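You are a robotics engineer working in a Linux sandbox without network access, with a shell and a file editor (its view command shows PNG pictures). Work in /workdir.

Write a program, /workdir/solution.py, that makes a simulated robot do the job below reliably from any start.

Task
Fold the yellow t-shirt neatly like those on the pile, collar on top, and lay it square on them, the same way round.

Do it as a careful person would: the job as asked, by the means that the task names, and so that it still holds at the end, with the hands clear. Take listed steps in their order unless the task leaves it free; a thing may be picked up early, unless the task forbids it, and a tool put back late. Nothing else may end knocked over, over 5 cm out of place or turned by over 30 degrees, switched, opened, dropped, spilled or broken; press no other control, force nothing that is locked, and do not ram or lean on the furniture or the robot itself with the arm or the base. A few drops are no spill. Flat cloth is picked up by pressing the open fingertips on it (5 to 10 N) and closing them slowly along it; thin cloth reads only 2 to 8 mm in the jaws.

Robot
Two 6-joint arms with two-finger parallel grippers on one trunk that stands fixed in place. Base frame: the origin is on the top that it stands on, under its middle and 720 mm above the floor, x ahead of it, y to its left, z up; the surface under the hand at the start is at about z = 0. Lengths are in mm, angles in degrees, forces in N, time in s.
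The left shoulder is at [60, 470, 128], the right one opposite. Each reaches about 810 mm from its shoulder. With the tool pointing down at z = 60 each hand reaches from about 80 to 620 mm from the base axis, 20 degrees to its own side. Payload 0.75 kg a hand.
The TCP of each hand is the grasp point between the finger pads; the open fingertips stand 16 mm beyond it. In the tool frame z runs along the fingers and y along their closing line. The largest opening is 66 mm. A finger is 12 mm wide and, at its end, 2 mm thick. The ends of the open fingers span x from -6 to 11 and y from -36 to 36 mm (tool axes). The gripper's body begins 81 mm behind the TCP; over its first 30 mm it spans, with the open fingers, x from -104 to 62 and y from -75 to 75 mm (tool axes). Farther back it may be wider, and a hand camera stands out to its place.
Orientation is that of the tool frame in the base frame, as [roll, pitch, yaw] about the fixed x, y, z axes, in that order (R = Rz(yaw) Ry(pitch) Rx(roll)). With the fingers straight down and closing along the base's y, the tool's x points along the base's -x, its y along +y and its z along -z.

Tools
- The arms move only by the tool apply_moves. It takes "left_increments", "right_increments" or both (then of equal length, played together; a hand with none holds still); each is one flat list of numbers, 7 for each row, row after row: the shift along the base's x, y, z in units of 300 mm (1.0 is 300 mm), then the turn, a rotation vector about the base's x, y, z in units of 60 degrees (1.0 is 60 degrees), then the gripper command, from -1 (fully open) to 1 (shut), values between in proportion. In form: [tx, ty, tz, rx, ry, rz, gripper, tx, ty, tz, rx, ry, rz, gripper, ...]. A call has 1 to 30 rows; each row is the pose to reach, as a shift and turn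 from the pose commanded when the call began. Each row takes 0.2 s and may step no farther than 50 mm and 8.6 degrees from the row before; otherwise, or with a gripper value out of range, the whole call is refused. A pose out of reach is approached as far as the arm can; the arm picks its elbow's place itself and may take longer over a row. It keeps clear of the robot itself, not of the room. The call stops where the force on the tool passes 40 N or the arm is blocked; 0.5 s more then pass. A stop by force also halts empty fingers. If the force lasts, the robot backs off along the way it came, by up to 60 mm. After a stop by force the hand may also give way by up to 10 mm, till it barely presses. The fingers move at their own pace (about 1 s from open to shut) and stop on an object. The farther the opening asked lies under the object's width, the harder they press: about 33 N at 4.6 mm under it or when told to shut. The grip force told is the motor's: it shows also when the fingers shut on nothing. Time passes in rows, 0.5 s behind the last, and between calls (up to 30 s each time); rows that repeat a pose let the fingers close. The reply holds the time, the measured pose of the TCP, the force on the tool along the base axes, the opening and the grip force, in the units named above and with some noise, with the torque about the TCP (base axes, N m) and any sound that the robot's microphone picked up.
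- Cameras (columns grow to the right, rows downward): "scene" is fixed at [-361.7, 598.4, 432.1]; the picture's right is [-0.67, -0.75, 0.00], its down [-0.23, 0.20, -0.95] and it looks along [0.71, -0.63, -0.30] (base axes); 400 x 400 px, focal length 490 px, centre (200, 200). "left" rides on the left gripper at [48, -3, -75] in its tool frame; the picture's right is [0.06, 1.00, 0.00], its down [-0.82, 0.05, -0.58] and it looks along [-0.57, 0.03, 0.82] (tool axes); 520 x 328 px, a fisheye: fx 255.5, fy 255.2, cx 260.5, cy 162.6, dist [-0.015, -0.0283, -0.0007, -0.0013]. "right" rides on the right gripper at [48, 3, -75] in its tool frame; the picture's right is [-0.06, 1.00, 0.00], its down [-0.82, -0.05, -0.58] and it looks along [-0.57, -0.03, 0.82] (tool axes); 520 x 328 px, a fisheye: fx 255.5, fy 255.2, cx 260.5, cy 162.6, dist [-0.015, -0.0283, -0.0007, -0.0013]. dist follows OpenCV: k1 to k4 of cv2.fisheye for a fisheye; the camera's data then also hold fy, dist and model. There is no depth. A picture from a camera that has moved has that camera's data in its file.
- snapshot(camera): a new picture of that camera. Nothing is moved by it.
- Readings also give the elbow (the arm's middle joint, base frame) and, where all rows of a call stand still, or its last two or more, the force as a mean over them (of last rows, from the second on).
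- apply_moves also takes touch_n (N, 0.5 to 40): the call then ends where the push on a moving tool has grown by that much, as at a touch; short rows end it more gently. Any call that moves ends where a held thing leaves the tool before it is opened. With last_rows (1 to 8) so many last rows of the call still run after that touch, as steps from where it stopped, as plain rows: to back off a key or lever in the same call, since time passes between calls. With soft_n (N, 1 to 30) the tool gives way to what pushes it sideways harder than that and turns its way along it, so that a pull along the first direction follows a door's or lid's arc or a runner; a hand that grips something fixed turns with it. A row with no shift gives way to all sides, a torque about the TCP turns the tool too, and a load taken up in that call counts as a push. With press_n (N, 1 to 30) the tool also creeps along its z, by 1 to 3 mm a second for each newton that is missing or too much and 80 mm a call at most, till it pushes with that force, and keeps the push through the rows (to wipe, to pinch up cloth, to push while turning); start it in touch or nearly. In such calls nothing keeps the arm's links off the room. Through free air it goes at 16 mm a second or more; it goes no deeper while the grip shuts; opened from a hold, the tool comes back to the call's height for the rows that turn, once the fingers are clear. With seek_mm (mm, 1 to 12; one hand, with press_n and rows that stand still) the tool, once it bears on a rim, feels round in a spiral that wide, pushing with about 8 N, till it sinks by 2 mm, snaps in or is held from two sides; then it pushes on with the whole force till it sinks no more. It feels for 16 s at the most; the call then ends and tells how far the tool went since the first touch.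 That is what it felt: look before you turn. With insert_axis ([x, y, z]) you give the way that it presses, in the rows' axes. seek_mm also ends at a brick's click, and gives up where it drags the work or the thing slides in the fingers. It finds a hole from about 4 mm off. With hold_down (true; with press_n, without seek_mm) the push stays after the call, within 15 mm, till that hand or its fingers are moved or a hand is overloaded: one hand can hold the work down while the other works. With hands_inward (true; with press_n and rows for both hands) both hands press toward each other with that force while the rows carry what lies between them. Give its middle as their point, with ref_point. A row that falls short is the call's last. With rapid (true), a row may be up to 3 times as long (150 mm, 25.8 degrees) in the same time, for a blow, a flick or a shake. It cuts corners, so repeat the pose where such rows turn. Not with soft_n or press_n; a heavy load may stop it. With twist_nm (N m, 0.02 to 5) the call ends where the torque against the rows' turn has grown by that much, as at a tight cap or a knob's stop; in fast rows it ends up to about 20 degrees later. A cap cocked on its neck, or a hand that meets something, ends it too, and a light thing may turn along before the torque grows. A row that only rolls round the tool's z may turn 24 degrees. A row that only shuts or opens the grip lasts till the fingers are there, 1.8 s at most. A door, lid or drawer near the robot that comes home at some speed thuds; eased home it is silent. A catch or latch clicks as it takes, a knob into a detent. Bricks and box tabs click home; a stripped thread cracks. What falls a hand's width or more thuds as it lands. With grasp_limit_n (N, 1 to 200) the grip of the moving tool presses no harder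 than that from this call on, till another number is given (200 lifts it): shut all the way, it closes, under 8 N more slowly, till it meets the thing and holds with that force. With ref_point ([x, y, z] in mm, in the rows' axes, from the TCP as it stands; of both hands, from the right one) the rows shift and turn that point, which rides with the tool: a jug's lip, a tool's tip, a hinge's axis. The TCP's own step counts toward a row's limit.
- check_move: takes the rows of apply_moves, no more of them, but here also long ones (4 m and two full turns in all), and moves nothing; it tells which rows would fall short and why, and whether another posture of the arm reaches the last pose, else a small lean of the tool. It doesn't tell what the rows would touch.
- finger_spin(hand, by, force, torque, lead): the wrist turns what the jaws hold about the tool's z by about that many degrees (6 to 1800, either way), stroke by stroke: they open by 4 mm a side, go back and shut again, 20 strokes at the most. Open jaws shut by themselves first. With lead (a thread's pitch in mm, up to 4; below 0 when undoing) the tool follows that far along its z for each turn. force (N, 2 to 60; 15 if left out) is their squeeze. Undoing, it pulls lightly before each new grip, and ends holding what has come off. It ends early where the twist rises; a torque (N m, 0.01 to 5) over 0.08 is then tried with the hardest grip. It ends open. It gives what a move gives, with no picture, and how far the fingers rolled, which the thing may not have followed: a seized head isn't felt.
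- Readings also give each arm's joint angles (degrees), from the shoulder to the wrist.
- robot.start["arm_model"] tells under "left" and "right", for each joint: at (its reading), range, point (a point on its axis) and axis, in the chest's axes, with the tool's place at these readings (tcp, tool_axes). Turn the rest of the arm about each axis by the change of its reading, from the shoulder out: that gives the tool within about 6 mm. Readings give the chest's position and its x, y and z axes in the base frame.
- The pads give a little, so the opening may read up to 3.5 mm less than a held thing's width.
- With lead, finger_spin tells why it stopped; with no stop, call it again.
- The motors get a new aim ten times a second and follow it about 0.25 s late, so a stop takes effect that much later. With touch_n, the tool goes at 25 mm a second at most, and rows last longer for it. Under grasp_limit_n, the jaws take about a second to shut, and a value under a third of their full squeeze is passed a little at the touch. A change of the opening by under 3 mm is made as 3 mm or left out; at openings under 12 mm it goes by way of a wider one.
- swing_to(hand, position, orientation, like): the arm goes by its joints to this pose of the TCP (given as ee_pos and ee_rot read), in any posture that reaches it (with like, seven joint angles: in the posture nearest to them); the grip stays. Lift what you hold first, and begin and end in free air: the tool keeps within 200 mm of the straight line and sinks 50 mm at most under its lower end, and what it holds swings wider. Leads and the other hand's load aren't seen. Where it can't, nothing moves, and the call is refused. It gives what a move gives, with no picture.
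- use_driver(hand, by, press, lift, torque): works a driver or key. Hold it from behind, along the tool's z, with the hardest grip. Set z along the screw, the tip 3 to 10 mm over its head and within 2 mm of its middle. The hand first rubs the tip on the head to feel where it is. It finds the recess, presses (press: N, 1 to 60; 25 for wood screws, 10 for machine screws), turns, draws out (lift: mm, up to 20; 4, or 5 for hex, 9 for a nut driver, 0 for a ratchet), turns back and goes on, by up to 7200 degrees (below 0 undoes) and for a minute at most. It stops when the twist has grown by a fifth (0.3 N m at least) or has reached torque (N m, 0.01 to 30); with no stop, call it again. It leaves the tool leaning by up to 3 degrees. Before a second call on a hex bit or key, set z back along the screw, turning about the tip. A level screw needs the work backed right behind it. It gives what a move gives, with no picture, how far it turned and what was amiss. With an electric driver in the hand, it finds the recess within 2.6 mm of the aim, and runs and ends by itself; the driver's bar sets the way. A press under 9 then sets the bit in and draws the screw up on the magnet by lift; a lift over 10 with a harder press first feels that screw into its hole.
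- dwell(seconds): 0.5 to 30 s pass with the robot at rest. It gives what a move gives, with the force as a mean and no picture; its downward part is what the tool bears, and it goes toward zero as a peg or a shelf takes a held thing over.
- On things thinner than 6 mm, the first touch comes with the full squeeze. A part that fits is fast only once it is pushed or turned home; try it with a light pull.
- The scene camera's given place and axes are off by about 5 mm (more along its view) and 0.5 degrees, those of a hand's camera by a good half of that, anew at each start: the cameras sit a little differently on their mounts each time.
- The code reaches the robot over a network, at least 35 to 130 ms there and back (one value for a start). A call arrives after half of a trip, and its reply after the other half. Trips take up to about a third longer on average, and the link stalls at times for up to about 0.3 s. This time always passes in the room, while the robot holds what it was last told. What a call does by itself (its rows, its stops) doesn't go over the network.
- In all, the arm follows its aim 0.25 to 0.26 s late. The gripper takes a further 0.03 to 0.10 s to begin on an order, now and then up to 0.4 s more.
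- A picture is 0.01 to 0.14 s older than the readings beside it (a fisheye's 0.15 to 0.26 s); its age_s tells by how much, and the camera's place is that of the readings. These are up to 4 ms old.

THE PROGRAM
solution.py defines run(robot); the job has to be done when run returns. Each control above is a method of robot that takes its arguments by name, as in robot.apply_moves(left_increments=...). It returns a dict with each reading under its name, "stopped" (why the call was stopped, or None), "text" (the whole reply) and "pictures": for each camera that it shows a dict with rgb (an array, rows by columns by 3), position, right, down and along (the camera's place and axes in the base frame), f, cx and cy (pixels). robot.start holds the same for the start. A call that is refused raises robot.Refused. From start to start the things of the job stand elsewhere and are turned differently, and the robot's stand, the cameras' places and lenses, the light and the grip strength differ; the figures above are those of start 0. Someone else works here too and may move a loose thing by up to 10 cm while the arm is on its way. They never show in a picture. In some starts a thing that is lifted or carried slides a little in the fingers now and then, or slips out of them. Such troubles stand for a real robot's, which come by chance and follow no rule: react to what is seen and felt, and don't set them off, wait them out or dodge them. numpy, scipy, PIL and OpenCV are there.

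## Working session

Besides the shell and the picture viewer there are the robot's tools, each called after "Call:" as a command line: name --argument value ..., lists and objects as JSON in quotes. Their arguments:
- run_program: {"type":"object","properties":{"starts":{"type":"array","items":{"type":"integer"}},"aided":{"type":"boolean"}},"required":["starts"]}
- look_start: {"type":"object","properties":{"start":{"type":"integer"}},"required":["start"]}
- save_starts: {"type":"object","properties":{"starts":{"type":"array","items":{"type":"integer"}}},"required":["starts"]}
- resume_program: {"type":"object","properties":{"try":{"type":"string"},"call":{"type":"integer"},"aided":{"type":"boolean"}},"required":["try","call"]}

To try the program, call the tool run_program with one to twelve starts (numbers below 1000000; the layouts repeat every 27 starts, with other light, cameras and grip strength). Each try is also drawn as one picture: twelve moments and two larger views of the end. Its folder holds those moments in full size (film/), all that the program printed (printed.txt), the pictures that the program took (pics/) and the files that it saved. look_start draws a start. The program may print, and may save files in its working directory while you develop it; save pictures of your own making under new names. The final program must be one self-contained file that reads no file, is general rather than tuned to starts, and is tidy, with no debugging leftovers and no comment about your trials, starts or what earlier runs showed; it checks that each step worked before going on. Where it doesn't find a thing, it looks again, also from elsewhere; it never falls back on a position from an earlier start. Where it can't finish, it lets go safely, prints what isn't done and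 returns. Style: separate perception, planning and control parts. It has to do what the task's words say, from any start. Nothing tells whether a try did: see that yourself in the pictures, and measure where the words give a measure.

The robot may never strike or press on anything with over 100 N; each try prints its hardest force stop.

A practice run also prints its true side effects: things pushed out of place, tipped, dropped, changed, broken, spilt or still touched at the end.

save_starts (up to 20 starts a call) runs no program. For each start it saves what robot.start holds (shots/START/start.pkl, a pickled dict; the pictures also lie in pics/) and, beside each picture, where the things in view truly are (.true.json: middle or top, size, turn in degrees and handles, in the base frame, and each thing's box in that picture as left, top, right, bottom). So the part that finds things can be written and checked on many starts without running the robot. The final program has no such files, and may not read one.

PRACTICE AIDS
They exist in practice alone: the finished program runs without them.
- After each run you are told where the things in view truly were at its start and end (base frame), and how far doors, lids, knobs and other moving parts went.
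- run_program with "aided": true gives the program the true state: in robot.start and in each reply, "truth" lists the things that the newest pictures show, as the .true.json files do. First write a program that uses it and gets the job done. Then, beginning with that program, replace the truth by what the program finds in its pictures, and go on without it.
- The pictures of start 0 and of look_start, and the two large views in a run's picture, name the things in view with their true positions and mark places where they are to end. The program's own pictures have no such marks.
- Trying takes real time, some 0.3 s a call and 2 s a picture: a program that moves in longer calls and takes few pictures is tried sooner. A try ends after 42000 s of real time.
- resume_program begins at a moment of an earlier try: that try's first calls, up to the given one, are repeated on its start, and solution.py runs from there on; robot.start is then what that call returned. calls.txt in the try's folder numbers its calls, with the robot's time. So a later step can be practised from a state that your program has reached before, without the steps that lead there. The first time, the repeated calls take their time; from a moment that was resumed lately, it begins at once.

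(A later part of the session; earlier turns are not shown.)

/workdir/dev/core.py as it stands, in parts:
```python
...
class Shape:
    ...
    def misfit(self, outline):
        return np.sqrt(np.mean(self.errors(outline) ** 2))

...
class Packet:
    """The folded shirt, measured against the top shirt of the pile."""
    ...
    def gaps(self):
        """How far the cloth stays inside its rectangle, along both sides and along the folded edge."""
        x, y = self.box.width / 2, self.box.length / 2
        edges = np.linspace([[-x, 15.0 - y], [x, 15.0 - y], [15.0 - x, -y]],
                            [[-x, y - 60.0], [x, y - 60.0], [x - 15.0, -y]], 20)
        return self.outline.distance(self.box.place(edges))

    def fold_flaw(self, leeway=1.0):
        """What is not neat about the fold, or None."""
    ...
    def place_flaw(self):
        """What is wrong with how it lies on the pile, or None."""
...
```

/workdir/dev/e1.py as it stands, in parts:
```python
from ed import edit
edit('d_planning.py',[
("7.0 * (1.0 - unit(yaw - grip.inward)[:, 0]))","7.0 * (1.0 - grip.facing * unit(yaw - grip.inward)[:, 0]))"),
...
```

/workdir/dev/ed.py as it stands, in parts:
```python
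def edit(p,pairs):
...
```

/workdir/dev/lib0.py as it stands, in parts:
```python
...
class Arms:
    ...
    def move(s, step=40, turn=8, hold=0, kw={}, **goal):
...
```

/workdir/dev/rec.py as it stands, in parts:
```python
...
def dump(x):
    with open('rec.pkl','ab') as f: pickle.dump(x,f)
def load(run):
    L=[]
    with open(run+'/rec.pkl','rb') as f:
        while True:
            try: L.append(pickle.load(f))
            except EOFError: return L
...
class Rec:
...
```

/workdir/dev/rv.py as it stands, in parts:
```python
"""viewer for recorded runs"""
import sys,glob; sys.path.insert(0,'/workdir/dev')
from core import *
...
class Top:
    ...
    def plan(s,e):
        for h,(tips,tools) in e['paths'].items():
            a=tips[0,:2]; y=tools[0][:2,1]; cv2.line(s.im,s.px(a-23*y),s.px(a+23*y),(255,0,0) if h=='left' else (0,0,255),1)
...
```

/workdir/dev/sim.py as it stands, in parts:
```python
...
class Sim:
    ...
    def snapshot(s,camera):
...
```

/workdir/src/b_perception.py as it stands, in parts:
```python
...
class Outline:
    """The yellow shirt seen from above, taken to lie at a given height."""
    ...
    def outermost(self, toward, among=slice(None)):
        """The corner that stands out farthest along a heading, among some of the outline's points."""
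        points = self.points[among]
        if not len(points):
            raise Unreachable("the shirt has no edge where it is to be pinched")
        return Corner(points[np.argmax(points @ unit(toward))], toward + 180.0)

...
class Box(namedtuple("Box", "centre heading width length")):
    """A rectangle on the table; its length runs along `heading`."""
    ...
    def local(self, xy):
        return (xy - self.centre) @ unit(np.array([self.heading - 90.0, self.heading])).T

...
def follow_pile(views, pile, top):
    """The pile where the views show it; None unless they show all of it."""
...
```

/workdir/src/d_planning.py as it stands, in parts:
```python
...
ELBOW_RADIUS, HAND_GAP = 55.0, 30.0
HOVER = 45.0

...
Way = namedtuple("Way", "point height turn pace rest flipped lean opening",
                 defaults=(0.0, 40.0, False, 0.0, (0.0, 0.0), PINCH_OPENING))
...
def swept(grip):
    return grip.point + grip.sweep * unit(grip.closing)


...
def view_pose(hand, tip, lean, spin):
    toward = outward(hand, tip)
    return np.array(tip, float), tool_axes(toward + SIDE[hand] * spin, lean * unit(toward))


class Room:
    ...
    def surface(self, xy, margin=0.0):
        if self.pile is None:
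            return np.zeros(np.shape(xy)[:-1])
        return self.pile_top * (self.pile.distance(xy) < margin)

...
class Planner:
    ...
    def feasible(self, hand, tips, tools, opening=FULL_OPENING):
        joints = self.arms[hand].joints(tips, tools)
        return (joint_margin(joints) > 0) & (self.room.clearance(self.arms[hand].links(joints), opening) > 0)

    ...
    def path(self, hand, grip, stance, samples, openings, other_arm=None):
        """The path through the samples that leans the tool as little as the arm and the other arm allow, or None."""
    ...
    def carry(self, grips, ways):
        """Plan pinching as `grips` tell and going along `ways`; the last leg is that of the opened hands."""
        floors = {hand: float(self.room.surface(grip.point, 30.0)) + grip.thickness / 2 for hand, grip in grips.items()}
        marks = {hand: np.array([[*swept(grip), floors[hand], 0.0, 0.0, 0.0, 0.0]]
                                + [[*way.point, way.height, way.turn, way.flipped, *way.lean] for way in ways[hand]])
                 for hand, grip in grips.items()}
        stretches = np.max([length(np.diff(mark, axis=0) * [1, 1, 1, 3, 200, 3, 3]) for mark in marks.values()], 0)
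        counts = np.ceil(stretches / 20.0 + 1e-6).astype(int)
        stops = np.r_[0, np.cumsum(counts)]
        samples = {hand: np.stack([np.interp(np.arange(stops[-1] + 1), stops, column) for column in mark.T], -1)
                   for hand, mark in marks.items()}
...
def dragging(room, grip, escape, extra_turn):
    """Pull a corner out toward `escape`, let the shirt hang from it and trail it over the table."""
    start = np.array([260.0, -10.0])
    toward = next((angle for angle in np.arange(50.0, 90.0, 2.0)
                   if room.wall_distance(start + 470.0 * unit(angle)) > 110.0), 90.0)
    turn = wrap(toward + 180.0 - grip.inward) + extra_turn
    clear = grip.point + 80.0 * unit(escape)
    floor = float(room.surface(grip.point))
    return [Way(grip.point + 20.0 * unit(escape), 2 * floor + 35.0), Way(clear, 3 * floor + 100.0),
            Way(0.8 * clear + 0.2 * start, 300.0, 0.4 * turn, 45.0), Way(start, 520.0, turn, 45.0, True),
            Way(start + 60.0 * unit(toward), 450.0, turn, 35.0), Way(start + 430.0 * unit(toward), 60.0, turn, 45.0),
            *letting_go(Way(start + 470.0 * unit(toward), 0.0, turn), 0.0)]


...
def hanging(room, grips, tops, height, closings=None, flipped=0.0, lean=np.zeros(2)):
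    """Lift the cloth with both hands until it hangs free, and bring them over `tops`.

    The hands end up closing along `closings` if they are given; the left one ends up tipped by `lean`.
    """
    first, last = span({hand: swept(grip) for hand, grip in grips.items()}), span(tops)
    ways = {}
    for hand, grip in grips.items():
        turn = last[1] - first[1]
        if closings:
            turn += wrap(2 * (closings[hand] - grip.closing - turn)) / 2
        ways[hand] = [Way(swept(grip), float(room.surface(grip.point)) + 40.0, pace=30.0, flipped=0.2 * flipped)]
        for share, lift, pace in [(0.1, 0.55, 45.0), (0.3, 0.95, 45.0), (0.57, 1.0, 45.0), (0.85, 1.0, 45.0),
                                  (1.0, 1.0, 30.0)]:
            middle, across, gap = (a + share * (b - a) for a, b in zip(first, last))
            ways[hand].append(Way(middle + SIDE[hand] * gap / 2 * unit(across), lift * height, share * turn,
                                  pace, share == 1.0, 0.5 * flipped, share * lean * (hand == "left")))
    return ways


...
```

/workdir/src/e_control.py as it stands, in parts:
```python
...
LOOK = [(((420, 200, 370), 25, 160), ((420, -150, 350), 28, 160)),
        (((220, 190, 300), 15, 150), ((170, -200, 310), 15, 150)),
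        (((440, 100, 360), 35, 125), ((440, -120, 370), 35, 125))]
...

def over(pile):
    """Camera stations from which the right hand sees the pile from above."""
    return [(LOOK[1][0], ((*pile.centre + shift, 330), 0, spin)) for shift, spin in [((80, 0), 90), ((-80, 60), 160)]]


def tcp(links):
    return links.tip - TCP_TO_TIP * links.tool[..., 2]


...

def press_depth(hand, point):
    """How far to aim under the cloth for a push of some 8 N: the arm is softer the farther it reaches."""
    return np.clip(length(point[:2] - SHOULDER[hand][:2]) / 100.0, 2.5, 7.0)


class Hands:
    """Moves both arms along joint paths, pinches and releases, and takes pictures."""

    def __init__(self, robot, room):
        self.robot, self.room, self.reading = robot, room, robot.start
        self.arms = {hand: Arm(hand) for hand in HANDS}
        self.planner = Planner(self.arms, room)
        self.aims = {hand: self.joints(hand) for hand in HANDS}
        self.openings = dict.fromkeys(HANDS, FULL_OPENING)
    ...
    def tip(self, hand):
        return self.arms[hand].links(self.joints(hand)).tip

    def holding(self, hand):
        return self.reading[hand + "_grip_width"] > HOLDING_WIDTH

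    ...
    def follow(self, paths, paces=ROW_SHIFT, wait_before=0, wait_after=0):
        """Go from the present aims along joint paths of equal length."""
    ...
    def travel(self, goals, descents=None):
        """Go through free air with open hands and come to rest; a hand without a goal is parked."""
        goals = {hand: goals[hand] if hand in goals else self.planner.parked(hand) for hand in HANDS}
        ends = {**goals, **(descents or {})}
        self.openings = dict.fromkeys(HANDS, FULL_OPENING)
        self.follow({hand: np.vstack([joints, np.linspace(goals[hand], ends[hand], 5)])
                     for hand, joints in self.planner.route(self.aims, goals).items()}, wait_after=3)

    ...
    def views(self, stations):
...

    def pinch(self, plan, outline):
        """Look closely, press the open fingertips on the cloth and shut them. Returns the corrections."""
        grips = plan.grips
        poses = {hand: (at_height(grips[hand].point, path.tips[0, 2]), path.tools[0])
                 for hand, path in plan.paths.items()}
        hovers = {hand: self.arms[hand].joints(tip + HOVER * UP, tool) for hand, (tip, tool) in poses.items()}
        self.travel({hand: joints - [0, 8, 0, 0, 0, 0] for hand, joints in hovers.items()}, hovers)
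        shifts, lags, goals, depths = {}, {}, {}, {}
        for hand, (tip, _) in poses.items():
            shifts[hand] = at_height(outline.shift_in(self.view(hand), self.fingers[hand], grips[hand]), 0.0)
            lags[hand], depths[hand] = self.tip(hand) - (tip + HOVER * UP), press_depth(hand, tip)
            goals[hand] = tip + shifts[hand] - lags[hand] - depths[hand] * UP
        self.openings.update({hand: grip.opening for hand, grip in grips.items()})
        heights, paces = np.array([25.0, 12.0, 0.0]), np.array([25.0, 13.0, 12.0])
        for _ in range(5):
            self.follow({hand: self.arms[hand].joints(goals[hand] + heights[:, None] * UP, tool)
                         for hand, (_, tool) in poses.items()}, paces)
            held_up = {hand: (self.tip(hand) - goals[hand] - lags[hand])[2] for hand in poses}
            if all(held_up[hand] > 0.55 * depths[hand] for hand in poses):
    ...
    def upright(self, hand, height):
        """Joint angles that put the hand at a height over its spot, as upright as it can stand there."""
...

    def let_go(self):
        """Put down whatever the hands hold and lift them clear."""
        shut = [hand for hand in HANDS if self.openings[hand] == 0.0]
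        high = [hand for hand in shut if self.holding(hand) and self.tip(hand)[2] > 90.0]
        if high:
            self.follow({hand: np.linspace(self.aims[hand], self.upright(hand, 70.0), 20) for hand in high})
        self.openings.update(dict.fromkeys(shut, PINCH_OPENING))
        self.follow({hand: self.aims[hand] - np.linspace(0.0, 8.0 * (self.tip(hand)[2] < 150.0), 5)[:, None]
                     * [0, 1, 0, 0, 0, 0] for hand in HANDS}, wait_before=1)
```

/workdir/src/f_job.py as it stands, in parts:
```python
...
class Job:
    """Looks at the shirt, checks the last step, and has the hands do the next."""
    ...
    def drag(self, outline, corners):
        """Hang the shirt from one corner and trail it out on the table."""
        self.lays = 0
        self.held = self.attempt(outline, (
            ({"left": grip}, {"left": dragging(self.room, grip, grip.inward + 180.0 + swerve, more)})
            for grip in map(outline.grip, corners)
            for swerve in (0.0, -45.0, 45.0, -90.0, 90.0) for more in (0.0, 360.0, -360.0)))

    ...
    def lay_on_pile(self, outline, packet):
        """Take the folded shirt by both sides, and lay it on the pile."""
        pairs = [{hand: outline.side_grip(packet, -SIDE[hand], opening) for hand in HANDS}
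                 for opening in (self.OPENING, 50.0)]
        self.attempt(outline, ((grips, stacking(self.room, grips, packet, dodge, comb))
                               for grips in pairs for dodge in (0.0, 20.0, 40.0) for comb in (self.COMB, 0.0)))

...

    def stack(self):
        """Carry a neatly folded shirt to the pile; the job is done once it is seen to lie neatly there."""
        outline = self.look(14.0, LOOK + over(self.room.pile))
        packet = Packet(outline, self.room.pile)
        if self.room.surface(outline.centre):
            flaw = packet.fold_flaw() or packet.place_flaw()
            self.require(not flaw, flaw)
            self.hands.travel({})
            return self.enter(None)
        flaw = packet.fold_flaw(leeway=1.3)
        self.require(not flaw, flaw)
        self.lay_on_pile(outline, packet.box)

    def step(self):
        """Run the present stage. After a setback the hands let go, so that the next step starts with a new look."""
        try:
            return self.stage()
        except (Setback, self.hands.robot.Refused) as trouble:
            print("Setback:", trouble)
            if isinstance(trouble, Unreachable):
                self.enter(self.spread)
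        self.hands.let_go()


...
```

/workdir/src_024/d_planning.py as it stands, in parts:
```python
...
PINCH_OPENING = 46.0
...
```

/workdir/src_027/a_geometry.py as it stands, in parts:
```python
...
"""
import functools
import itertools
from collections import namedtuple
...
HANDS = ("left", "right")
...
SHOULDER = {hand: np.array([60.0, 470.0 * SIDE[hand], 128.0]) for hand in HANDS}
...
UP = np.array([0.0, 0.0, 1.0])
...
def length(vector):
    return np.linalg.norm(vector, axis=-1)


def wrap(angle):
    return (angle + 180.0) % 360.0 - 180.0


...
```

```bash
cd /workdir; cat > /tmp/ed2.py <<'E'
import sys; sys.path.insert(0,'/workdir/dev')
from ed import edit
edit('a_geometry.py',[('import functools\n','import contextlib\nimport functools\n')])
edit('e_control.py',[
(('def over(pile):','def tcp(links):'),''),
(('def press_depth(','class Hands:'),''),
('''    def pinch(self, plan, outline):''','''    def stations_over(self, pile):
        """Camera stations from which the right hand sees the pile from above."""
        poses = [((*pile.centre + shift, 330), 0, spin) for shift, spin in [((80, 0), 90), ((-80, 60), 160)]]
        return [(LOOK[1][0], pose) for pose in poses if self.planner.feasible("right", *view_pose("right", *pose))]

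    def press_depth(self, hand, point):
        """How far to aim under the cloth for a push of some 8 N: the arm is softer the farther it reaches.

        On the pile the fingers stay above the other shirts.
        """
        if self.room.surface(point[:2], PILE_MARGIN):
            return -10.0
        return np.clip(length(point[:2] - SHOULDER[hand][:2]) / 100.0, 2.5, 7.0)

    def pinch(self, plan, outline):'''),
('(tip + HOVER * UP), press_depth(hand, tip)','(tip + HOVER * UP), self.press_depth(hand, tip)'),
(('    def let_go(self):',None),'''    def let_go(self):
        """Put down whatever the hands hold and lift them clear, as far as they can move."""
        shut = [hand for hand in HANDS if self.openings[hand] == 0.0]
        high = [hand for hand in shut if self.holding(hand) and self.tip(hand)[2] > 90.0]
        if high:
            with contextlib.suppress(Setback, self.robot.Refused):
                self.follow({hand: np.linspace(self.aims[hand], self.upright(hand, 70.0), 20) for hand in high})
        self.openings.update(dict.fromkeys(shut, PINCH_OPENING))
        rises = {hand: np.linspace(np.zeros(6), [0.0, 8.0 * (self.tip(hand)[2] < 150.0), 0.0, 0.0, 0.0, 0.0], 5)
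                 for hand in HANDS}
        with contextlib.suppress(Setback, self.robot.Refused):
            self.follow({hand: self.aims[hand] - rises[hand] for hand in HANDS}, wait_before=1)
'''),
])
edit('d_planning.py',[
('HOVER = 45.0','HOVER, PILE_MARGIN = 45.0, 30.0'),
('''        floors = {hand: float(self.room.surface(grip.point, 30.0)) + grip.thickness / 2 for hand, grip in grips.items()}''',
'''        floors = {hand: float(self.room.surface(grip.point, PILE_MARGIN)) + grip.thickness / 2
                  for hand, grip in grips.items()}'''),
('floor = float(room.surface(grip.point))\n','floor = float(room.surface(grip.point, PILE_MARGIN))\n'),
('Way(swept(grip), float(room.surface(grip.point)) + 40.0, pace=30.0, flipped=0.2 * flipped)]','Way(swept(grip), float(room.surface(grip.point, PILE_MARGIN)) + 40.0, pace=30.0,\n                          flipped=0.2 * flipped)]'),
])
edit('f_job.py',[
(('    def stack(self):','    def step(self):'),'''    def stack(self):
        """Carry a neatly folded shirt to the pile; the job is done once it is seen to lie neatly there."""
        outline = self.look(14.0, LOOK + self.hands.stations_over(self.room.pile))
        packet = Packet(outline, self.room.pile)
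        arrived = bool(self.room.surface(outline.centre))
        flaw = (packet.fold_flaw() or packet.place_flaw()) if arrived else packet.fold_flaw(leeway=1.3)
        if flaw:
            print("Starting again:", flaw)
            self.enter(self.spread)
            self.drag(outline, [outline.outermost(packet.box.heading + turn) for turn in (0.0, 45.0, -45.0)])
        elif arrived:
            self.hands.travel({})
            self.enter(None)
        else:
            self.lay_on_pile(outline, packet.box)

'''),
])
E
python3 /tmp/ed2.py; cat > src/z_a.py <<'E'

import sys,os; sys.path.insert(0,'/workdir/dev')
import rec,time,traceback,pickle
print=rec.log
PB=[np.roll([1,1,0,1,1,1,0,0,0,1,0],i) for i in range(11)]+[np.zeros(11,int)]
DESIGN=dict(zip([1,2,4,8,10,11,13,14,15,16,21,22],PB))
MOVES=16
class Dev(Job):
    moves=0; rounds=0; force=True
    def setup(self,layout=None):
        if layout is None:
            L=pickle.load(open('/workdir/dev/layouts.pkl','rb')); p=self.room.pile; layout=min(L,key=lambda i:length(L[i][0][0]-p.centre)+abs(L[i][0][1]-p.heading))
        r=DESIGN.get(layout,PB[0])^(self.rounds%2)
        self.HEM_COMB,self.OPENING,self.TAPER,self.COMB=(0.,25.)[r[0]],(52.,60.)[r[1]],(1.4,2.1)[r[2]],(8.,18.)[r[3]]; self.layout=layout
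        print('VARIANT',layout,self.HEM_COMB,self.OPENING,self.TAPER,self.COMB)
    def survey(self):
        Job.survey(self); print('pile',np.r_[self.room.pile.centre,self.room.pile[1:]],self.room.pile_top,'placement',self.placement.frame[:2]); self.setup()
    def enter(self,stage):
        if stage==self.spread and self.stage==self.stack: self.rounds+=1; self.setup(self.layout)
        Job.enter(self,stage)
    def look(self,*a):
        before=self.room.pile; o=Job.look(self,*a); p=self.room.pile
        print('  pile','unseen' if p is before else np.r_[p.centre-before.centre,p.heading-before.heading])
        rec.dump(dict(kind='look',n=self.hands.robot.n,height=o.height,nviews=len(o.views),play=[v.play for v in o.views],errors={h:a.errors for h,a in self.hands.arms.items()},points=o.points,truth=self.hands.robot.Y,pile=tuple(self.room.pile),top=self.room.pile_top,walls=self.room.walls,shape=self.shapes and (tuple(self.shapes[-1].frame),self.shapes[-1].folds)))
        return o
    def fold_side(self,outline,frame,fold,*a):
        s=self.shapes[0]; print(' fold',np.round(fold,1),[int(x) for x in a],'shape',frame.centre,round(frame.heading,1),np.ravel(s.folds),round(s.misfit(outline),1)); Job.fold_side(self,outline,frame,fold,*a)
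    def fold_half(self,o,b):
        print(' strip',np.r_[b.centre,b[1:]]); Job.fold_half(self,o,b)
    def attempt(self,*a):
        if self.moves>=MOVES: raise StopIteration
        r=Job.attempt(self,*a); self.moves+=1; return r
_ff,_pf=Packet.fold_flaw,Packet.place_flaw
def ff(self,leeway=1.):
    b,m,g=self.box,self.model,self.gaps(); f=_ff(self,leeway)
    print(' packet' if leeway>1 else 'ON PILE',np.r_[b.centre,b.heading] if leeway>1 else np.r_[m.local(b.centre),wrap(b.heading-m.heading)],f'{b.width:.0f}x{b.length:.0f} f{self.outline.area/b.width/b.length:.2f} g{np.median(g,0).max():.0f}/{g.max():.0f} s{100*self.seam:.1f}',f); return f
def pf(self):
    f=_pf(self); print('PLACE',f or 'OK'); job=JOB[0]
    if not f and job.force and job.rounds==0: job.hands.robot.snapshot(camera='scene'); return 'forced'
    return f
Packet.fold_flaw,Packet.place_flaw=ff,pf
def traced(name):
    f=getattr(Dev,name)
    def g(self,*a,**k):
        print('STEP',name,'call',self.hands.robot.n,'real',round(time.time()-self.hands.robot.t0)); self.hands.robot.tag=name; return f(self,*a,**k)
    setattr(Dev,name,g)
for name in('drag','lay_by_hem','lay_by_ends','fold_side','fold_half','lay_on_pile'): traced(name)
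_carry=Hands.carry
def carry(self,plan,outline):
    rec.dump(dict(kind='plan',n=self.robot.n,tag=self.robot.tag,paths={h:tuple(p) for h,p in plan.paths.items()},rests=plan.rests,grips={h:tuple(c) for h,c in plan.grips.items()})); return _carry(self,plan,outline)
Hands.carry=carry
_shift=Outline.shift_in
def shift_in(self,*a):
    s=_shift(self,*a); print('  shift',s); return s
Outline.shift_in=shift_in
JOB=[None]
def script(job,R):
    JOB[0]=job
    for _ in range(MOVES+8):
        try: job.step()
        except StopIteration: return print('CUT')
        if job.stage is None: return print('DONE')
def run(robot):
    R=rec.Rec(robot)
    try: script(Dev(R),R)
    except Exception: print(traceback.format_exc())
E
sed -i 's/grep -v "^  \\\[\\|^  shift/grep -v "^  \\[\\|^  pile\\|^  shift/' dev/lg.sh; cat dev/lg.sh; python3 dev/build.py a; cat > /tmp/k6.py <<'E'
import sys,pickle,time; sys.path.insert(0,'/workdir/dev')
from rv import *
K=pickle.load(open('/tmp/packets.pkl','rb'))
for k in K:
    V=views(k); p=Box(*k['pile']); o=Outline(V,k['top']+14. if k['on'] else 14.); t=time.time(); P=Packet(o,p); b=P.box; g=P.gaps(); f=follow_pile(V[:6],p,k['top'])
    if o.area/b.width/b.length>.83: print(k['name'].ljust(7),f'{b.width:.0f}x{b.length:.0f} h{b.heading:4.0f} s{100*P.seam:.1f}',P.fold_flaw(1. if k['on'] else 1.3),k['on'] and P.place_flaw(),f and np.r_[f.centre-p.centre,f.heading-p.heading],round(time.time()-t,1))
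E
python3 /tmp/k6.py
```

```text
#!/bin/bash
# concise log: lg.sh RUN
for d in $(ls -d /workdir/runs/$1_start* | sort -t t -k3 -n); do echo -n "== ${d##*start}: "; grep -v "^  \[\|^  pile\|^  shift\|^ fold\|^pile" $d/log.txt | cut -c1-110 | awk '/^STEP/{printf "%s(%s) ", $2,$4; next} {gsub(/ +/," "); printf "|%s| ", $0}'; echo; done
22/22   167x219 h -55 s1.5 the collar does not show in the middle on top False [ 2.2  0.8 -0.8] 0.2
24/5    216x215 h -81 s6.2 the folded shirt measures 216 by 215 mm False [ 1.8 -0.6  0.5] 0.2
24/7    219x209 h -69 s3.8 the folded shirt measures 219 by 209 mm False [-0.4  1.  -0.3] 0.2
24/8    180x210 h -64 s3.7 None False [ 1.3 -1.2  2.1] 0.2
24/8    210x172 h 203 s7.0 the folded shirt measures 210 by 172 mm False [ 0.2  0.5 -0.4] 0.3
24/9    187x211 h -64 s4.6 None False [ 0.1 -0.2  0. ] 0.2
24/11P  227x205 h  28 s9.3 the folded shirt measures 227 by 205 mm the shirt does not lie square on the pile None 0.3
24/12   198x218 h -64 s5.1 None False [ 1.2 -1.   1.2] 0.3
24/12   197x219 h -64 s4.5 None False [-0.7  0.6 -0.6] 0.2
24/16   185x201 h -58 s3.4 None False [ 0.2 -0.1  0.4] 0.3
24/16   172x205 h -60 s4.7 None False [-0.   0.   0.4] 0.4
24/19   189x220 h -67 s4.3 None False [ 0.9 -0.6  0.7] 0.2
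24/20   180x203 h -68 s4.4 None False [1.1 0.  0. ] 0.2
24/20   205x164 h  22 s2.5 the folded shirt measures 205 by 164 mm False [-0.1  0.4 -0.4] 0.2
25/0    202x224 h -59 s4.2 None False [1.  0.4 0.5] 0.2
25/0P   248x213 h  36 s7.1 the folded shirt measures 248 by 213 mm the shirt does not lie square on the pile None 0.3
25/1    203x227 h -64 s4.8 None False [ 0.8  1.3 -0.6] 0.2
25/1P   215x211 h  35 s9.1 the folded shirt measures 215 by 211 mm the shirt does not lie square on the pile None 0.3
25/4    173x210 h -71 s3.0 None False [ 0.3 -0.4  0.5] 0.2
25/6    185x217 h -67 s5.4 None False [-2.1  3.4 -3. ] 0.3
25/10   208x221 h -67 s4.5 None False [ 1.3 -0.7  0.8] 0.3
25/15   200x232 h -61 s4.1 None False [1.3 0.1 1.2] 0.3
25/23   188x217 h -71 s4.1 None False [ 1.9 -1.1  1.7] 0.2
25/24   183x214 h -69 s4.6 None False [ 0.7 -1.8  1.7] 0.2
25/25P  208x239 h  87 s1.6 the folded shirt is not square the shirt does not lie square on the pile None 0.3
25/26   226x194 h 203 s6.1 the folded shirt measures 226 by 194 mm False [1.2 0.2 1. ] 0.3
25/26P  226x212 h  32 s7.2 the folded shirt measures 226 by 212 mm the shirt does not lie square on the pile None 0.3
26/0    181x216 h -66 s5.5 None False [ 1.  -0.4  0.9] 0.3
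26/2    193x206 h -52 s4.8 None False [ 0.5 -1.   1.4] 0.3
26/2P   215x195 h -18 s3.6 the folded shirt measures 215 by 195 mm the shirt does not lie square on the pile None 0.3
26/4    189x204 h -67 s5.4 None False [-0.   0.2  0.1] 0.2
26/6    182x200 h -62 s2.6 the folded shirt measures 182 by 200 mm False [ 0.2 -1.8  1.6] 0.3
26/6P   197x206 h  -5 s4.3 the folded shirt measures 197 by 206 mm the shirt does not lie square on the pile None 0.3
26/9    185x207 h -73 s4.0 None False [-0.1  2.2 -1.7] 0.2
26/16   195x217 h -64 s3.7 None False [-0.7  0.4 -0.5] 0.2
26/16   207x216 h -73 s4.2 None False [ 0.7  0.2 -0.2] 0.2
26/18   191x208 h -59 s3.6 None False [ 0.2 -0.  -0.4] 0.2
26/24   181x204 h -63 s5.1 None False [ 0.2 -0.7  0.2] 0.3
26/26   194x210 h -57 s5.8 None False [0.6 0.7 0.2] 0.2
26/26   200x208 h -65 s5.7 None False [-0.3  1.  -0.7] 0.2
27/7    204x219 h -61 s3.9 None False [ 0.2 -0.8  2.2] 0.3
27/7P   217x226 h -90 s5.5 the folded shirt measures 217 by 226 mm the shirt does not lie square on the pile None 0.4
27/9    202x218 h -73 s4.1 None False [ 0.5  1.3 -0.7] 0.3
27/9P   199x218 h -13 s4.3 None None None 0.5
27/12   202x221 h -63 s5.8 None False [ 0.6  0.1 -0.3] 0.2
27/12P  197x217 h  -9 s4.6 None None None 0.5
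27/19   189x216 h -75 s4.2 None False [ 1.5  1.5 -1. ] 0.3
27/19P  190x213 h   9 s2.6 the folded shirt is not square None None 0.5
```

```bash
cd /workdir; wc -l src/*.py; cat src/f_job.py
```

```text
  179 src/a_geometry.py
  419 src/b_perception.py
  159 src/c_shape.py
  420 src/d_planning.py
  206 src/e_control.py
  244 src/f_job.py
   66 src/z_a.py
   32 src/z_p.py
 1725 total

# ---------------------------------------------------------------------------
# The job
# ---------------------------------------------------------------------------

STEP_LIMIT = 50
HEM_FITS, SHIRT_FITS = 7.0, 13.0


class Job:
    """Looks at the shirt, checks the last step, and has the hands do the next."""

    TAPER, OPENING, COMB, HEM_COMB = 1.8, 56.0, 15.0, 0.0

    def __init__(self, robot):
        self.room = Room()
        self.hands = Hands(robot, self.room)
        self.stage = self.survey
        self.reference = self.placement = None
        self.shapes, self.held, self.misses = [], [], []
        self.lays = self.tries = 0

    def enter(self, stage):
        self.stage, self.tries = stage, 0

    def require(self, condition, trouble):
        """Begin anew with spreading the shirt unless the condition holds."""
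        if not condition:
            self.enter(self.spread)
            raise Setback(trouble)

    # Looking

    def survey(self):
        self.hands.bend_elbows()
        views = self.hands.views(LOOK + LOOK_AGAIN + SURVEY)
        calibrate(self.hands.arms, views)
        self.reference = table_texture(views)
        self.room.walls = find_walls(views)
        self.room.pile, self.room.pile_top = find_pile(views)
        self.placement = choose_placement(self.room, self.room.pile.width)
        self.enter(self.spread)

    def views(self, stations):
        views = self.hands.views(stations)
        for view in views:
            register(view, self.reference)
        return views

    def outline(self, views, thickness):
        """The shirt's outline, on the table or on the pile."""
        outline = Outline(views, thickness)
        bed = float(self.room.surface(outline.centre))
        return Outline(views, bed + thickness) if bed else outline

    def look(self, thickness, stations=LOOK):
        """See where the pile and the shirt lie now; where the shirt is not all seen, look from elsewhere too."""
        views = self.views(stations)
        pile = follow_pile(views, self.room.pile, self.room.pile_top) or self.room.pile
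        moved, self.room.pile = length(pile.centre - self.room.pile.centre) > 20.0, pile
        if moved:
            self.placement = choose_placement(self.room, pile.width)
        try:
            outline = self.outline(views, thickness)
            if outline.poorly_seen < 0.02:
                return outline
        except Setback:
            pass
        return self.outline(views + self.views(LOOK_AGAIN), thickness)

    # Moving the cloth

    def attempt(self, outline, options):
        """Carry out the first of the options, pairs of grips and ways, that the hands can reach."""
        for grips, ways in options:
            spots = np.array([grip.point for grip in grips.values()])
            if sum(length(spots[:, None] - miss).min(1).max() < 25.0 for miss in self.misses) >= 2:
                continue
            try:
                plan = self.hands.planner.carry(grips, ways)
            except Unreachable:
                continue
            self.misses.append(spots)
            self.hands.carry(plan, outline)
            self.misses.clear()
            return [way[-1].point for way in ways.values()]
        self.misses.clear()
        raise Unreachable("the hands cannot reach the shirt as it lies")

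    def drag(self, outline, corners):
        """Hang the shirt from one corner and trail it out on the table."""
        self.lays = 0
        self.held = self.attempt(outline, (
            ({"left": grip}, {"left": dragging(self.room, grip, grip.inward + 180.0 + swerve, more)})
            for grip in map(outline.grip, corners)
            for swerve in (0.0, -45.0, 45.0, -90.0, 90.0) for more in (0.0, 360.0, -360.0)))

    def lay_by_ends(self, outline, corners):
        """Hold the shirt by two corners, and lay it out away from the robot."""
        grips = dict(zip(HANDS, sorted(map(outline.grip, corners), key=lambda grip: -grip.point[1])))
        gap = min(length(grips["left"].point - grips["right"].point) + 10.0, SLEEVE_GAP)
        pile_side = max(self.room.pile.place([side * self.room.pile.width / 2, self.room.pile.length / 2])[1]
                        for side in (1, -1))
        middle = np.array([min(self.room.wall_distance(np.array([300.0, 0.0])) + 225.0, 590.0),
                           np.clip(pile_side + 185.0, 70.0, 130.0)])
        ends = {hand: middle + [0.0, SIDE[hand] * gap / 2] for hand in HANDS}
        closings = {hand: -15.0 * SIDE[hand] for hand in HANDS}
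        self.lays += 1
        self.held = self.attempt(outline, ((grips, laying(self.room, grips, ends, 0.0, SLEEVE_HANG, drag, closings))
                                           for drag in (90.0, 40.0, 0.0)))

    def lay_by_hem(self, outline, shape):
        """Hold the shirt by its hem corners, and lay it in its place the other side up."""
        axis, frame = shape.frame.heading, self.placement.frame
        grips = [outline.edge_grip(shape.corner(HEM, HEM_INWARD, side), axis + side * 45.0, axis)
                 for side in (1, -1)]
        grips = dict(zip(HANDS, sorted(grips, key=lambda grip: -grip.point[1])))
        gap = length(swept(grips["left"]) - swept(grips["right"])) + 2.0
        ends = {hand: frame.place([SIDE[hand] * gap / 2, HEM[1] + 25.0]) for hand in HANDS}
        self.attempt(outline, ((grips, laying(self.room, grips, ends, frame.heading + 180.0, HEM_HANG - 10.0, drag,
                                              flipped=1.0, comb=comb))
                               for drag in (70.0, 45.0, 20.0, -10.0) for comb in {self.HEM_COMB: 0, 0.0: 0}))

    def fold_side(self, outline, frame, fold, sleeve, hem):
        """Roll a side over the fold line: the left hand takes the sleeve, the right one the hem."""
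        side, along = round(unit(fold[0])[0]), frame.local(outline.points)[:, 1]
        toward = frame.heading + 90.0 * side
        sleeves = [outline.edge_grip(outline.outermost(toward + 180.0, along > 60.0), toward, toward)]
        hems = [outline.edge_grip(outline.outermost(toward + 135.0 * side, along < 0.0),
                                  frame.heading + side * 45.0, toward)]
        hems += [outline.edge_grip(outline.outermost(toward + 180.0, np.abs(along - level) < 6.0), toward, toward)
                 for level in np.maximum(HEM[1], along.min() - 10.0) + np.array([35.0, 55.0, 75.0])]
        options = [{hand: grip for hand, grip in zip(HANDS, pair) if grip}
                   for pair in itertools.product(sleeves if sleeve else [None], hems if hem else [None])]
        self.attempt(outline, ((grips, {hand: folding(grip, frame, fold) for hand, grip in grips.items()})
                               for grips in options))

    def fold_half(self, outline, strip):
        """Take the strip by its shoulders and lay them on its hem."""
        grips = {hand: outline.shoulder_grip(strip, SIDE[hand]) for hand in HANDS}
        self.attempt(outline, [(grips, {hand: halving(grip, strip, self.room.pile.length + 7.0)
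                                        for hand, grip in grips.items()})])

    def lay_on_pile(self, outline, packet):
        """Take the folded shirt by both sides, and lay it on the pile."""
        pairs = [{hand: outline.side_grip(packet, -SIDE[hand], opening) for hand in HANDS}
                 for opening in (self.OPENING, 50.0)]
        self.attempt(outline, ((grips, stacking(self.room, grips, packet, dodge, comb))
                               for grips in pairs for dodge in (0.0, 20.0, 40.0) for comb in (self.COMB, 0.0)))

    # The stages

    def spread(self):
        """Take the next step toward a shirt that lies flat and face down in its place."""
        outline = self.look(3.0)
        held, self.held = self.held, []
        self.shapes = [self.placement.fitted(outline)]
        frame = self.shapes[0].frame
        if self.shapes[0].misfit(outline) < SHIRT_FITS and abs(wrap(frame.heading - self.placement.frame.heading)) < 12.0:
            if neckline_strength(outline.views, "yellow", frame.place([0.0, COLLAR[1]]), frame.heading, 3.0) > FRONT_SEAM:
                return self.drag(outline, [outline.outermost(frame.heading + 75.0)])
            self.enter(self.fold_sides)
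            return self.fold_sides(outline)
        misfit, shape = find_hem(outline)
        pair = far_pair(outline, held) if self.lays < 3 else None
        try:
            if misfit < HEM_FITS:
                return self.lay_by_hem(outline, shape)
            if pair:
                return self.lay_by_ends(outline, pair)
        except Unreachable:
            pass

        def awkwardness(corner):
            return (corner.angle + 0.8 * abs(wrap(outward("left", outline.centre) - corner.inward))
                    + 200.0 * any(length(corner.point - point) < 100.0 for point in held))

        self.drag(outline, sorted(outline.corners(), key=awkwardness))

    def fold_sides(self, outline=None):
        """Fold in the far side and then the near one, until nothing stands out.

        The strip is made a little wider at its hem, so that a pinch at the folded shirt's side gets both halves.
        """
        outline = outline or self.look(6.0)
        shape = min((shape.fitted(outline) for shape in self.shapes), key=lambda shape: shape.misfit(outline))
        self.shapes, points = [shape], shape.frame.local(outline.points)
        half = self.room.pile.width / 2 + 2.0
        near = np.clip(2 * half - shape.folds[0][1], half - 18.0, half + 18.0) if shape.folds else half
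        for index, fold in enumerate([(self.TAPER, half), (180.0 - self.TAPER, near)]):
            outside = points[beyond_fold(points, *fold)[0][:, 0] > 25.0, 1]
            sleeve, hem = (outside > 0.0).any(), (outside < -100.0).any()
            if sleeve or hem:
                self.tries += 1
                self.require(self.tries <= 5, "the sides do not stay folded")
                if index == len(shape.folds):
                    self.shapes.append(shape.folded_along(fold))
                return self.fold_side(outline, shape.frame, fold, sleeve, hem)
        self.enter(self.halve)
        self.halve(outline)

    def halve(self, outline=None):
        outline = outline or self.look(8.0)
        strip = outline.long_box(self.shapes[0].frame.heading)
        self.require(strip.length > 380.0 and strip.width < self.room.pile.width + 45.0,
                     "the folded sides do not make a straight strip")
        self.fold_half(outline, strip)
        self.enter(self.stack)

    def stack(self):
        """Carry a neatly folded shirt to the pile; the job is done once it is seen to lie neatly there."""
        outline = self.look(14.0, LOOK + self.hands.stations_over(self.room.pile))
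        packet = Packet(outline, self.room.pile)
        arrived = bool(self.room.surface(outline.centre))
        flaw = (packet.fold_flaw() or packet.place_flaw()) if arrived else packet.fold_flaw(leeway=1.3)
        if flaw:
            print("Starting again:", flaw)
            self.enter(self.spread)
            self.drag(outline, [outline.outermost(packet.box.heading + turn) for turn in (0.0, 45.0, -45.0)])
        elif arrived:
            self.hands.travel({})
            self.enter(None)
        else:
            self.lay_on_pile(outline, packet.box)

    def step(self):
        """Run the present stage. After a setback the hands let go, so that the next step starts with a new look."""
        try:
            return self.stage()
        except (Setback, self.hands.robot.Refused) as trouble:
            print("Setback:", trouble)
            if isinstance(trouble, Unreachable):
                self.enter(self.spread)
        self.hands.let_go()


def run(robot):
    job = Job(robot)
    for _ in range(STEP_LIMIT):
        job.step()
        if job.stage is None:
            print("The yellow t-shirt lies folded on the pile.")
            return
    print("Not done: the yellow t-shirt does not lie neatly folded on the pile.")
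```

```bash
cd /workdir; cat src/c_shape.py
```

```text
# ---------------------------------------------------------------------------
# Perception: the shirt's shape
# ---------------------------------------------------------------------------

# The pattern of a flat t-shirt about its middle: across to the right, and along to the collar.
HEM = np.array([157.0, -212.0])
ARMPIT = np.array([157.0, 40.0])
CUFF = np.array([197.0, 22.0])
SLEEVE = np.array([240.0, 106.0])
SHOULDER_SEAM = np.array([150.0, 166.0])
COLLAR = np.array([50.0, 209.0])
NECK = np.array([20.0, 200.0])
HEM_INWARD, SLEEVE_INWARD = 135.0, 195.0
PATTERN_CELL, PATTERN_SPAN = 2.0, 600.0


class Pattern:
    """A flat piece of cloth, given by the corners of its right half."""

    def __init__(self, *half):
        corners = np.vstack([half, np.array(half[::-1]) * [-1, 1]])
        size = int(2 * PATTERN_SPAN / PATTERN_CELL)
        cells = ((corners[:, ::-1] + PATTERN_SPAN) / PATTERN_CELL).round().astype(np.int32)
        self.field = PATTERN_CELL * signed_distance(cv2.fillPoly(np.zeros((size, size), np.uint8), [cells], 1) > 0)
        self.points = resample(corners, 14.0)

    def distance(self, points):
        return lookup(self.field, (points + PATTERN_SPAN) / PATTERN_CELL)


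SHIRT = Pattern(HEM, ARMPIT, CUFF, SLEEVE, SHOULDER_SEAM, COLLAR, NECK)
BODY = Pattern(HEM, SHOULDER_SEAM, COLLAR, NECK)


def beyond_fold(points, angle, offset):
    """How far points lie beyond a fold line, and the line's normal."""
    normal = unit(angle)
    return (points * normal).sum(-1, keepdims=True) - np.asarray(offset)[..., None], normal


def folded(points, folds):
    for angle, offset in folds:
        beyond, normal = beyond_fold(points, angle, offset)
        points = points - 2 * np.maximum(beyond, 0.0) * normal
    return points


class Shape:
    """The shirt lying on the table, folded along lines given as (normal's angle, offset).

    The sleeves may be tucked in.
    """

    def __init__(self, centre, toward, folds=()):
        self.frame = Box(np.asarray(centre, float), toward, 0.0, 0.0)
        self.folds = [tuple(fold) for fold in folds]

    def place(self, points):
        return self.frame.place(folded(np.asarray(points, float), self.folds))

    def folded_along(self, fold):
        return Shape(self.frame.centre, self.frame.heading, self.folds + [fold])

    def corner(self, point, inward, side):
        """A corner of the pattern's right half, or for side -1 its mirror image, on the table."""
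        tip, inside = self.place(np.array([point, point + 5.0 * unit(inward)]) * [side, 1])
        return Corner(tip, heading(inside - tip))

    def distance(self, xy, pattern):
        """The signed distance of table points from the folded pattern."""
        points = self.frame.local(xy)[None]
        cut = np.full(points.shape[:-1], -np.inf)
        for angle, offset in reversed(self.folds):
            beyond, normal = beyond_fold(points, angle, offset)
            cut = np.concatenate([np.maximum(cut, beyond[..., 0])] * 2)
            points = np.concatenate([points, points - 2 * beyond * normal])
        return np.maximum(cut, pattern.distance(points)).min(0)

    def errors(self, outline):
        """How far the outline is from this shape, and this shape's edges are outside the outline."""
        points = outline.points[::3]
        return np.r_[np.maximum(self.distance(points, SHIRT), 0.0) + np.minimum(self.distance(points, BODY), 0.0),
                     np.maximum(outline.distance(self.place(BODY.points)), 0.0)]

    def misfit(self, outline):
        return np.sqrt(np.mean(self.errors(outline) ** 2))

    def fitted(self, outline):
        def shape(values):
            return Shape(values[:2], values[2], values[3:].reshape(-1, 2))

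        def errors(values):
            return np.r_[shape(values).errors(outline), values[3:] - start[3:]]

        start = np.r_[self.frame.centre, self.frame.heading, np.ravel(self.folds)]
        return shape(least_squares(errors, start, x_scale="jac", loss="soft_l1", f_scale=3.0, max_nfev=25).x)


def find_hem(outline):
    """How well the outline fits a hem that lies spread out with the sides next to it, and the shirt's shape."""
    edges = BODY.points[(BODY.points[:, 1] < -60.0) & (length(np.abs(BODY.points) - np.abs(HEM)) > 40.0)]

    def errors(pose):
        return outline.distance(Shape(pose[:2], pose[2]).place(edges))

    found = [(np.inf, None)]
    for corner, side in itertools.product(outline.corners(), (1, -1)):
        toward = corner.inward - 45.0 * side
        centre = Shape(corner.point, toward).place(-HEM * [side, 1])
        if outline.distance(Shape(centre, toward).place([0.0, -100.0])) < -60.0:
            pose = least_squares(errors, np.r_[centre, toward], loss="soft_l1", f_scale=3.0).x
            shape = Shape(pose[:2], pose[2])
            stray = np.maximum(shape.distance(outline.points, SHIRT) - 25.0, 0.0)
            found.append((np.sqrt(np.mean(errors(pose) ** 2) + np.mean(stray ** 2)), shape))
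    return min(found, key=lambda entry: entry[0])


# The pile's rounded edges stand out by this much beyond its outline.
PILE_RIM = 4.0
FRONT_SEAM = 0.03


class Packet:
    """The folded shirt, measured against the top shirt of the pile."""

    def __init__(self, outline, pile):
        self.outline = outline
        self.model = pile._replace(width=pile.width + 2 * PILE_RIM, length=pile.length + 2 * PILE_RIM)
        self.box, self.seam = collar_box(outline.views, "yellow", outline.points, outline.height + 6.0)

    def gaps(self):
        """How far the cloth stays inside its rectangle, along both sides and along the folded edge."""
        x, y = self.box.width / 2, self.box.length / 2
        edges = np.linspace([[-x, 15.0 - y], [x, 15.0 - y], [15.0 - x, -y]],
                            [[-x, y - 60.0], [x, y - 60.0], [x - 15.0, -y]], 20)
        return self.outline.distance(self.box.place(edges))

    def fold_flaw(self, leeway=1.0):
        """What is not neat about the fold, or None."""
        box, gaps = self.box, self.gaps()
        if max(abs(box.width - self.model.width), abs(box.length - self.model.length)) > 20.0 * leeway:
            return f"the folded shirt measures {box.width:.0f} by {box.length:.0f} mm"
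        if 1.0 - self.outline.area / (box.width * box.length) > 0.125 * leeway or gaps.max() > 22.0 * leeway:
            return "the folded shirt is not square"
        if np.median(gaps, 0).max() > 12.0 * leeway:
            return "something sticks out of the folded shirt"
        if self.seam < FRONT_SEAM / leeway:
            return "the collar does not show in the middle on top"
        return None

    def place_flaw(self):
        """What is wrong with how it lies on the pile, or None."""
        if np.abs(self.model.local(self.box.corners()) - self.model.local(self.model.corners())).max() > 21.0:
            return "the shirt does not lie square on the pile"
        share, weight = vote(self.outline.views, "coloured", at_height(GRID, self.outline.height - 20.0))
        if (self.box.distance(GRID[(share > 0.8) & (weight > 0.05)]) > 25.0).sum() * CELL ** 2 > 500:
            return "the pile stands out under the shirt"
        return None
```

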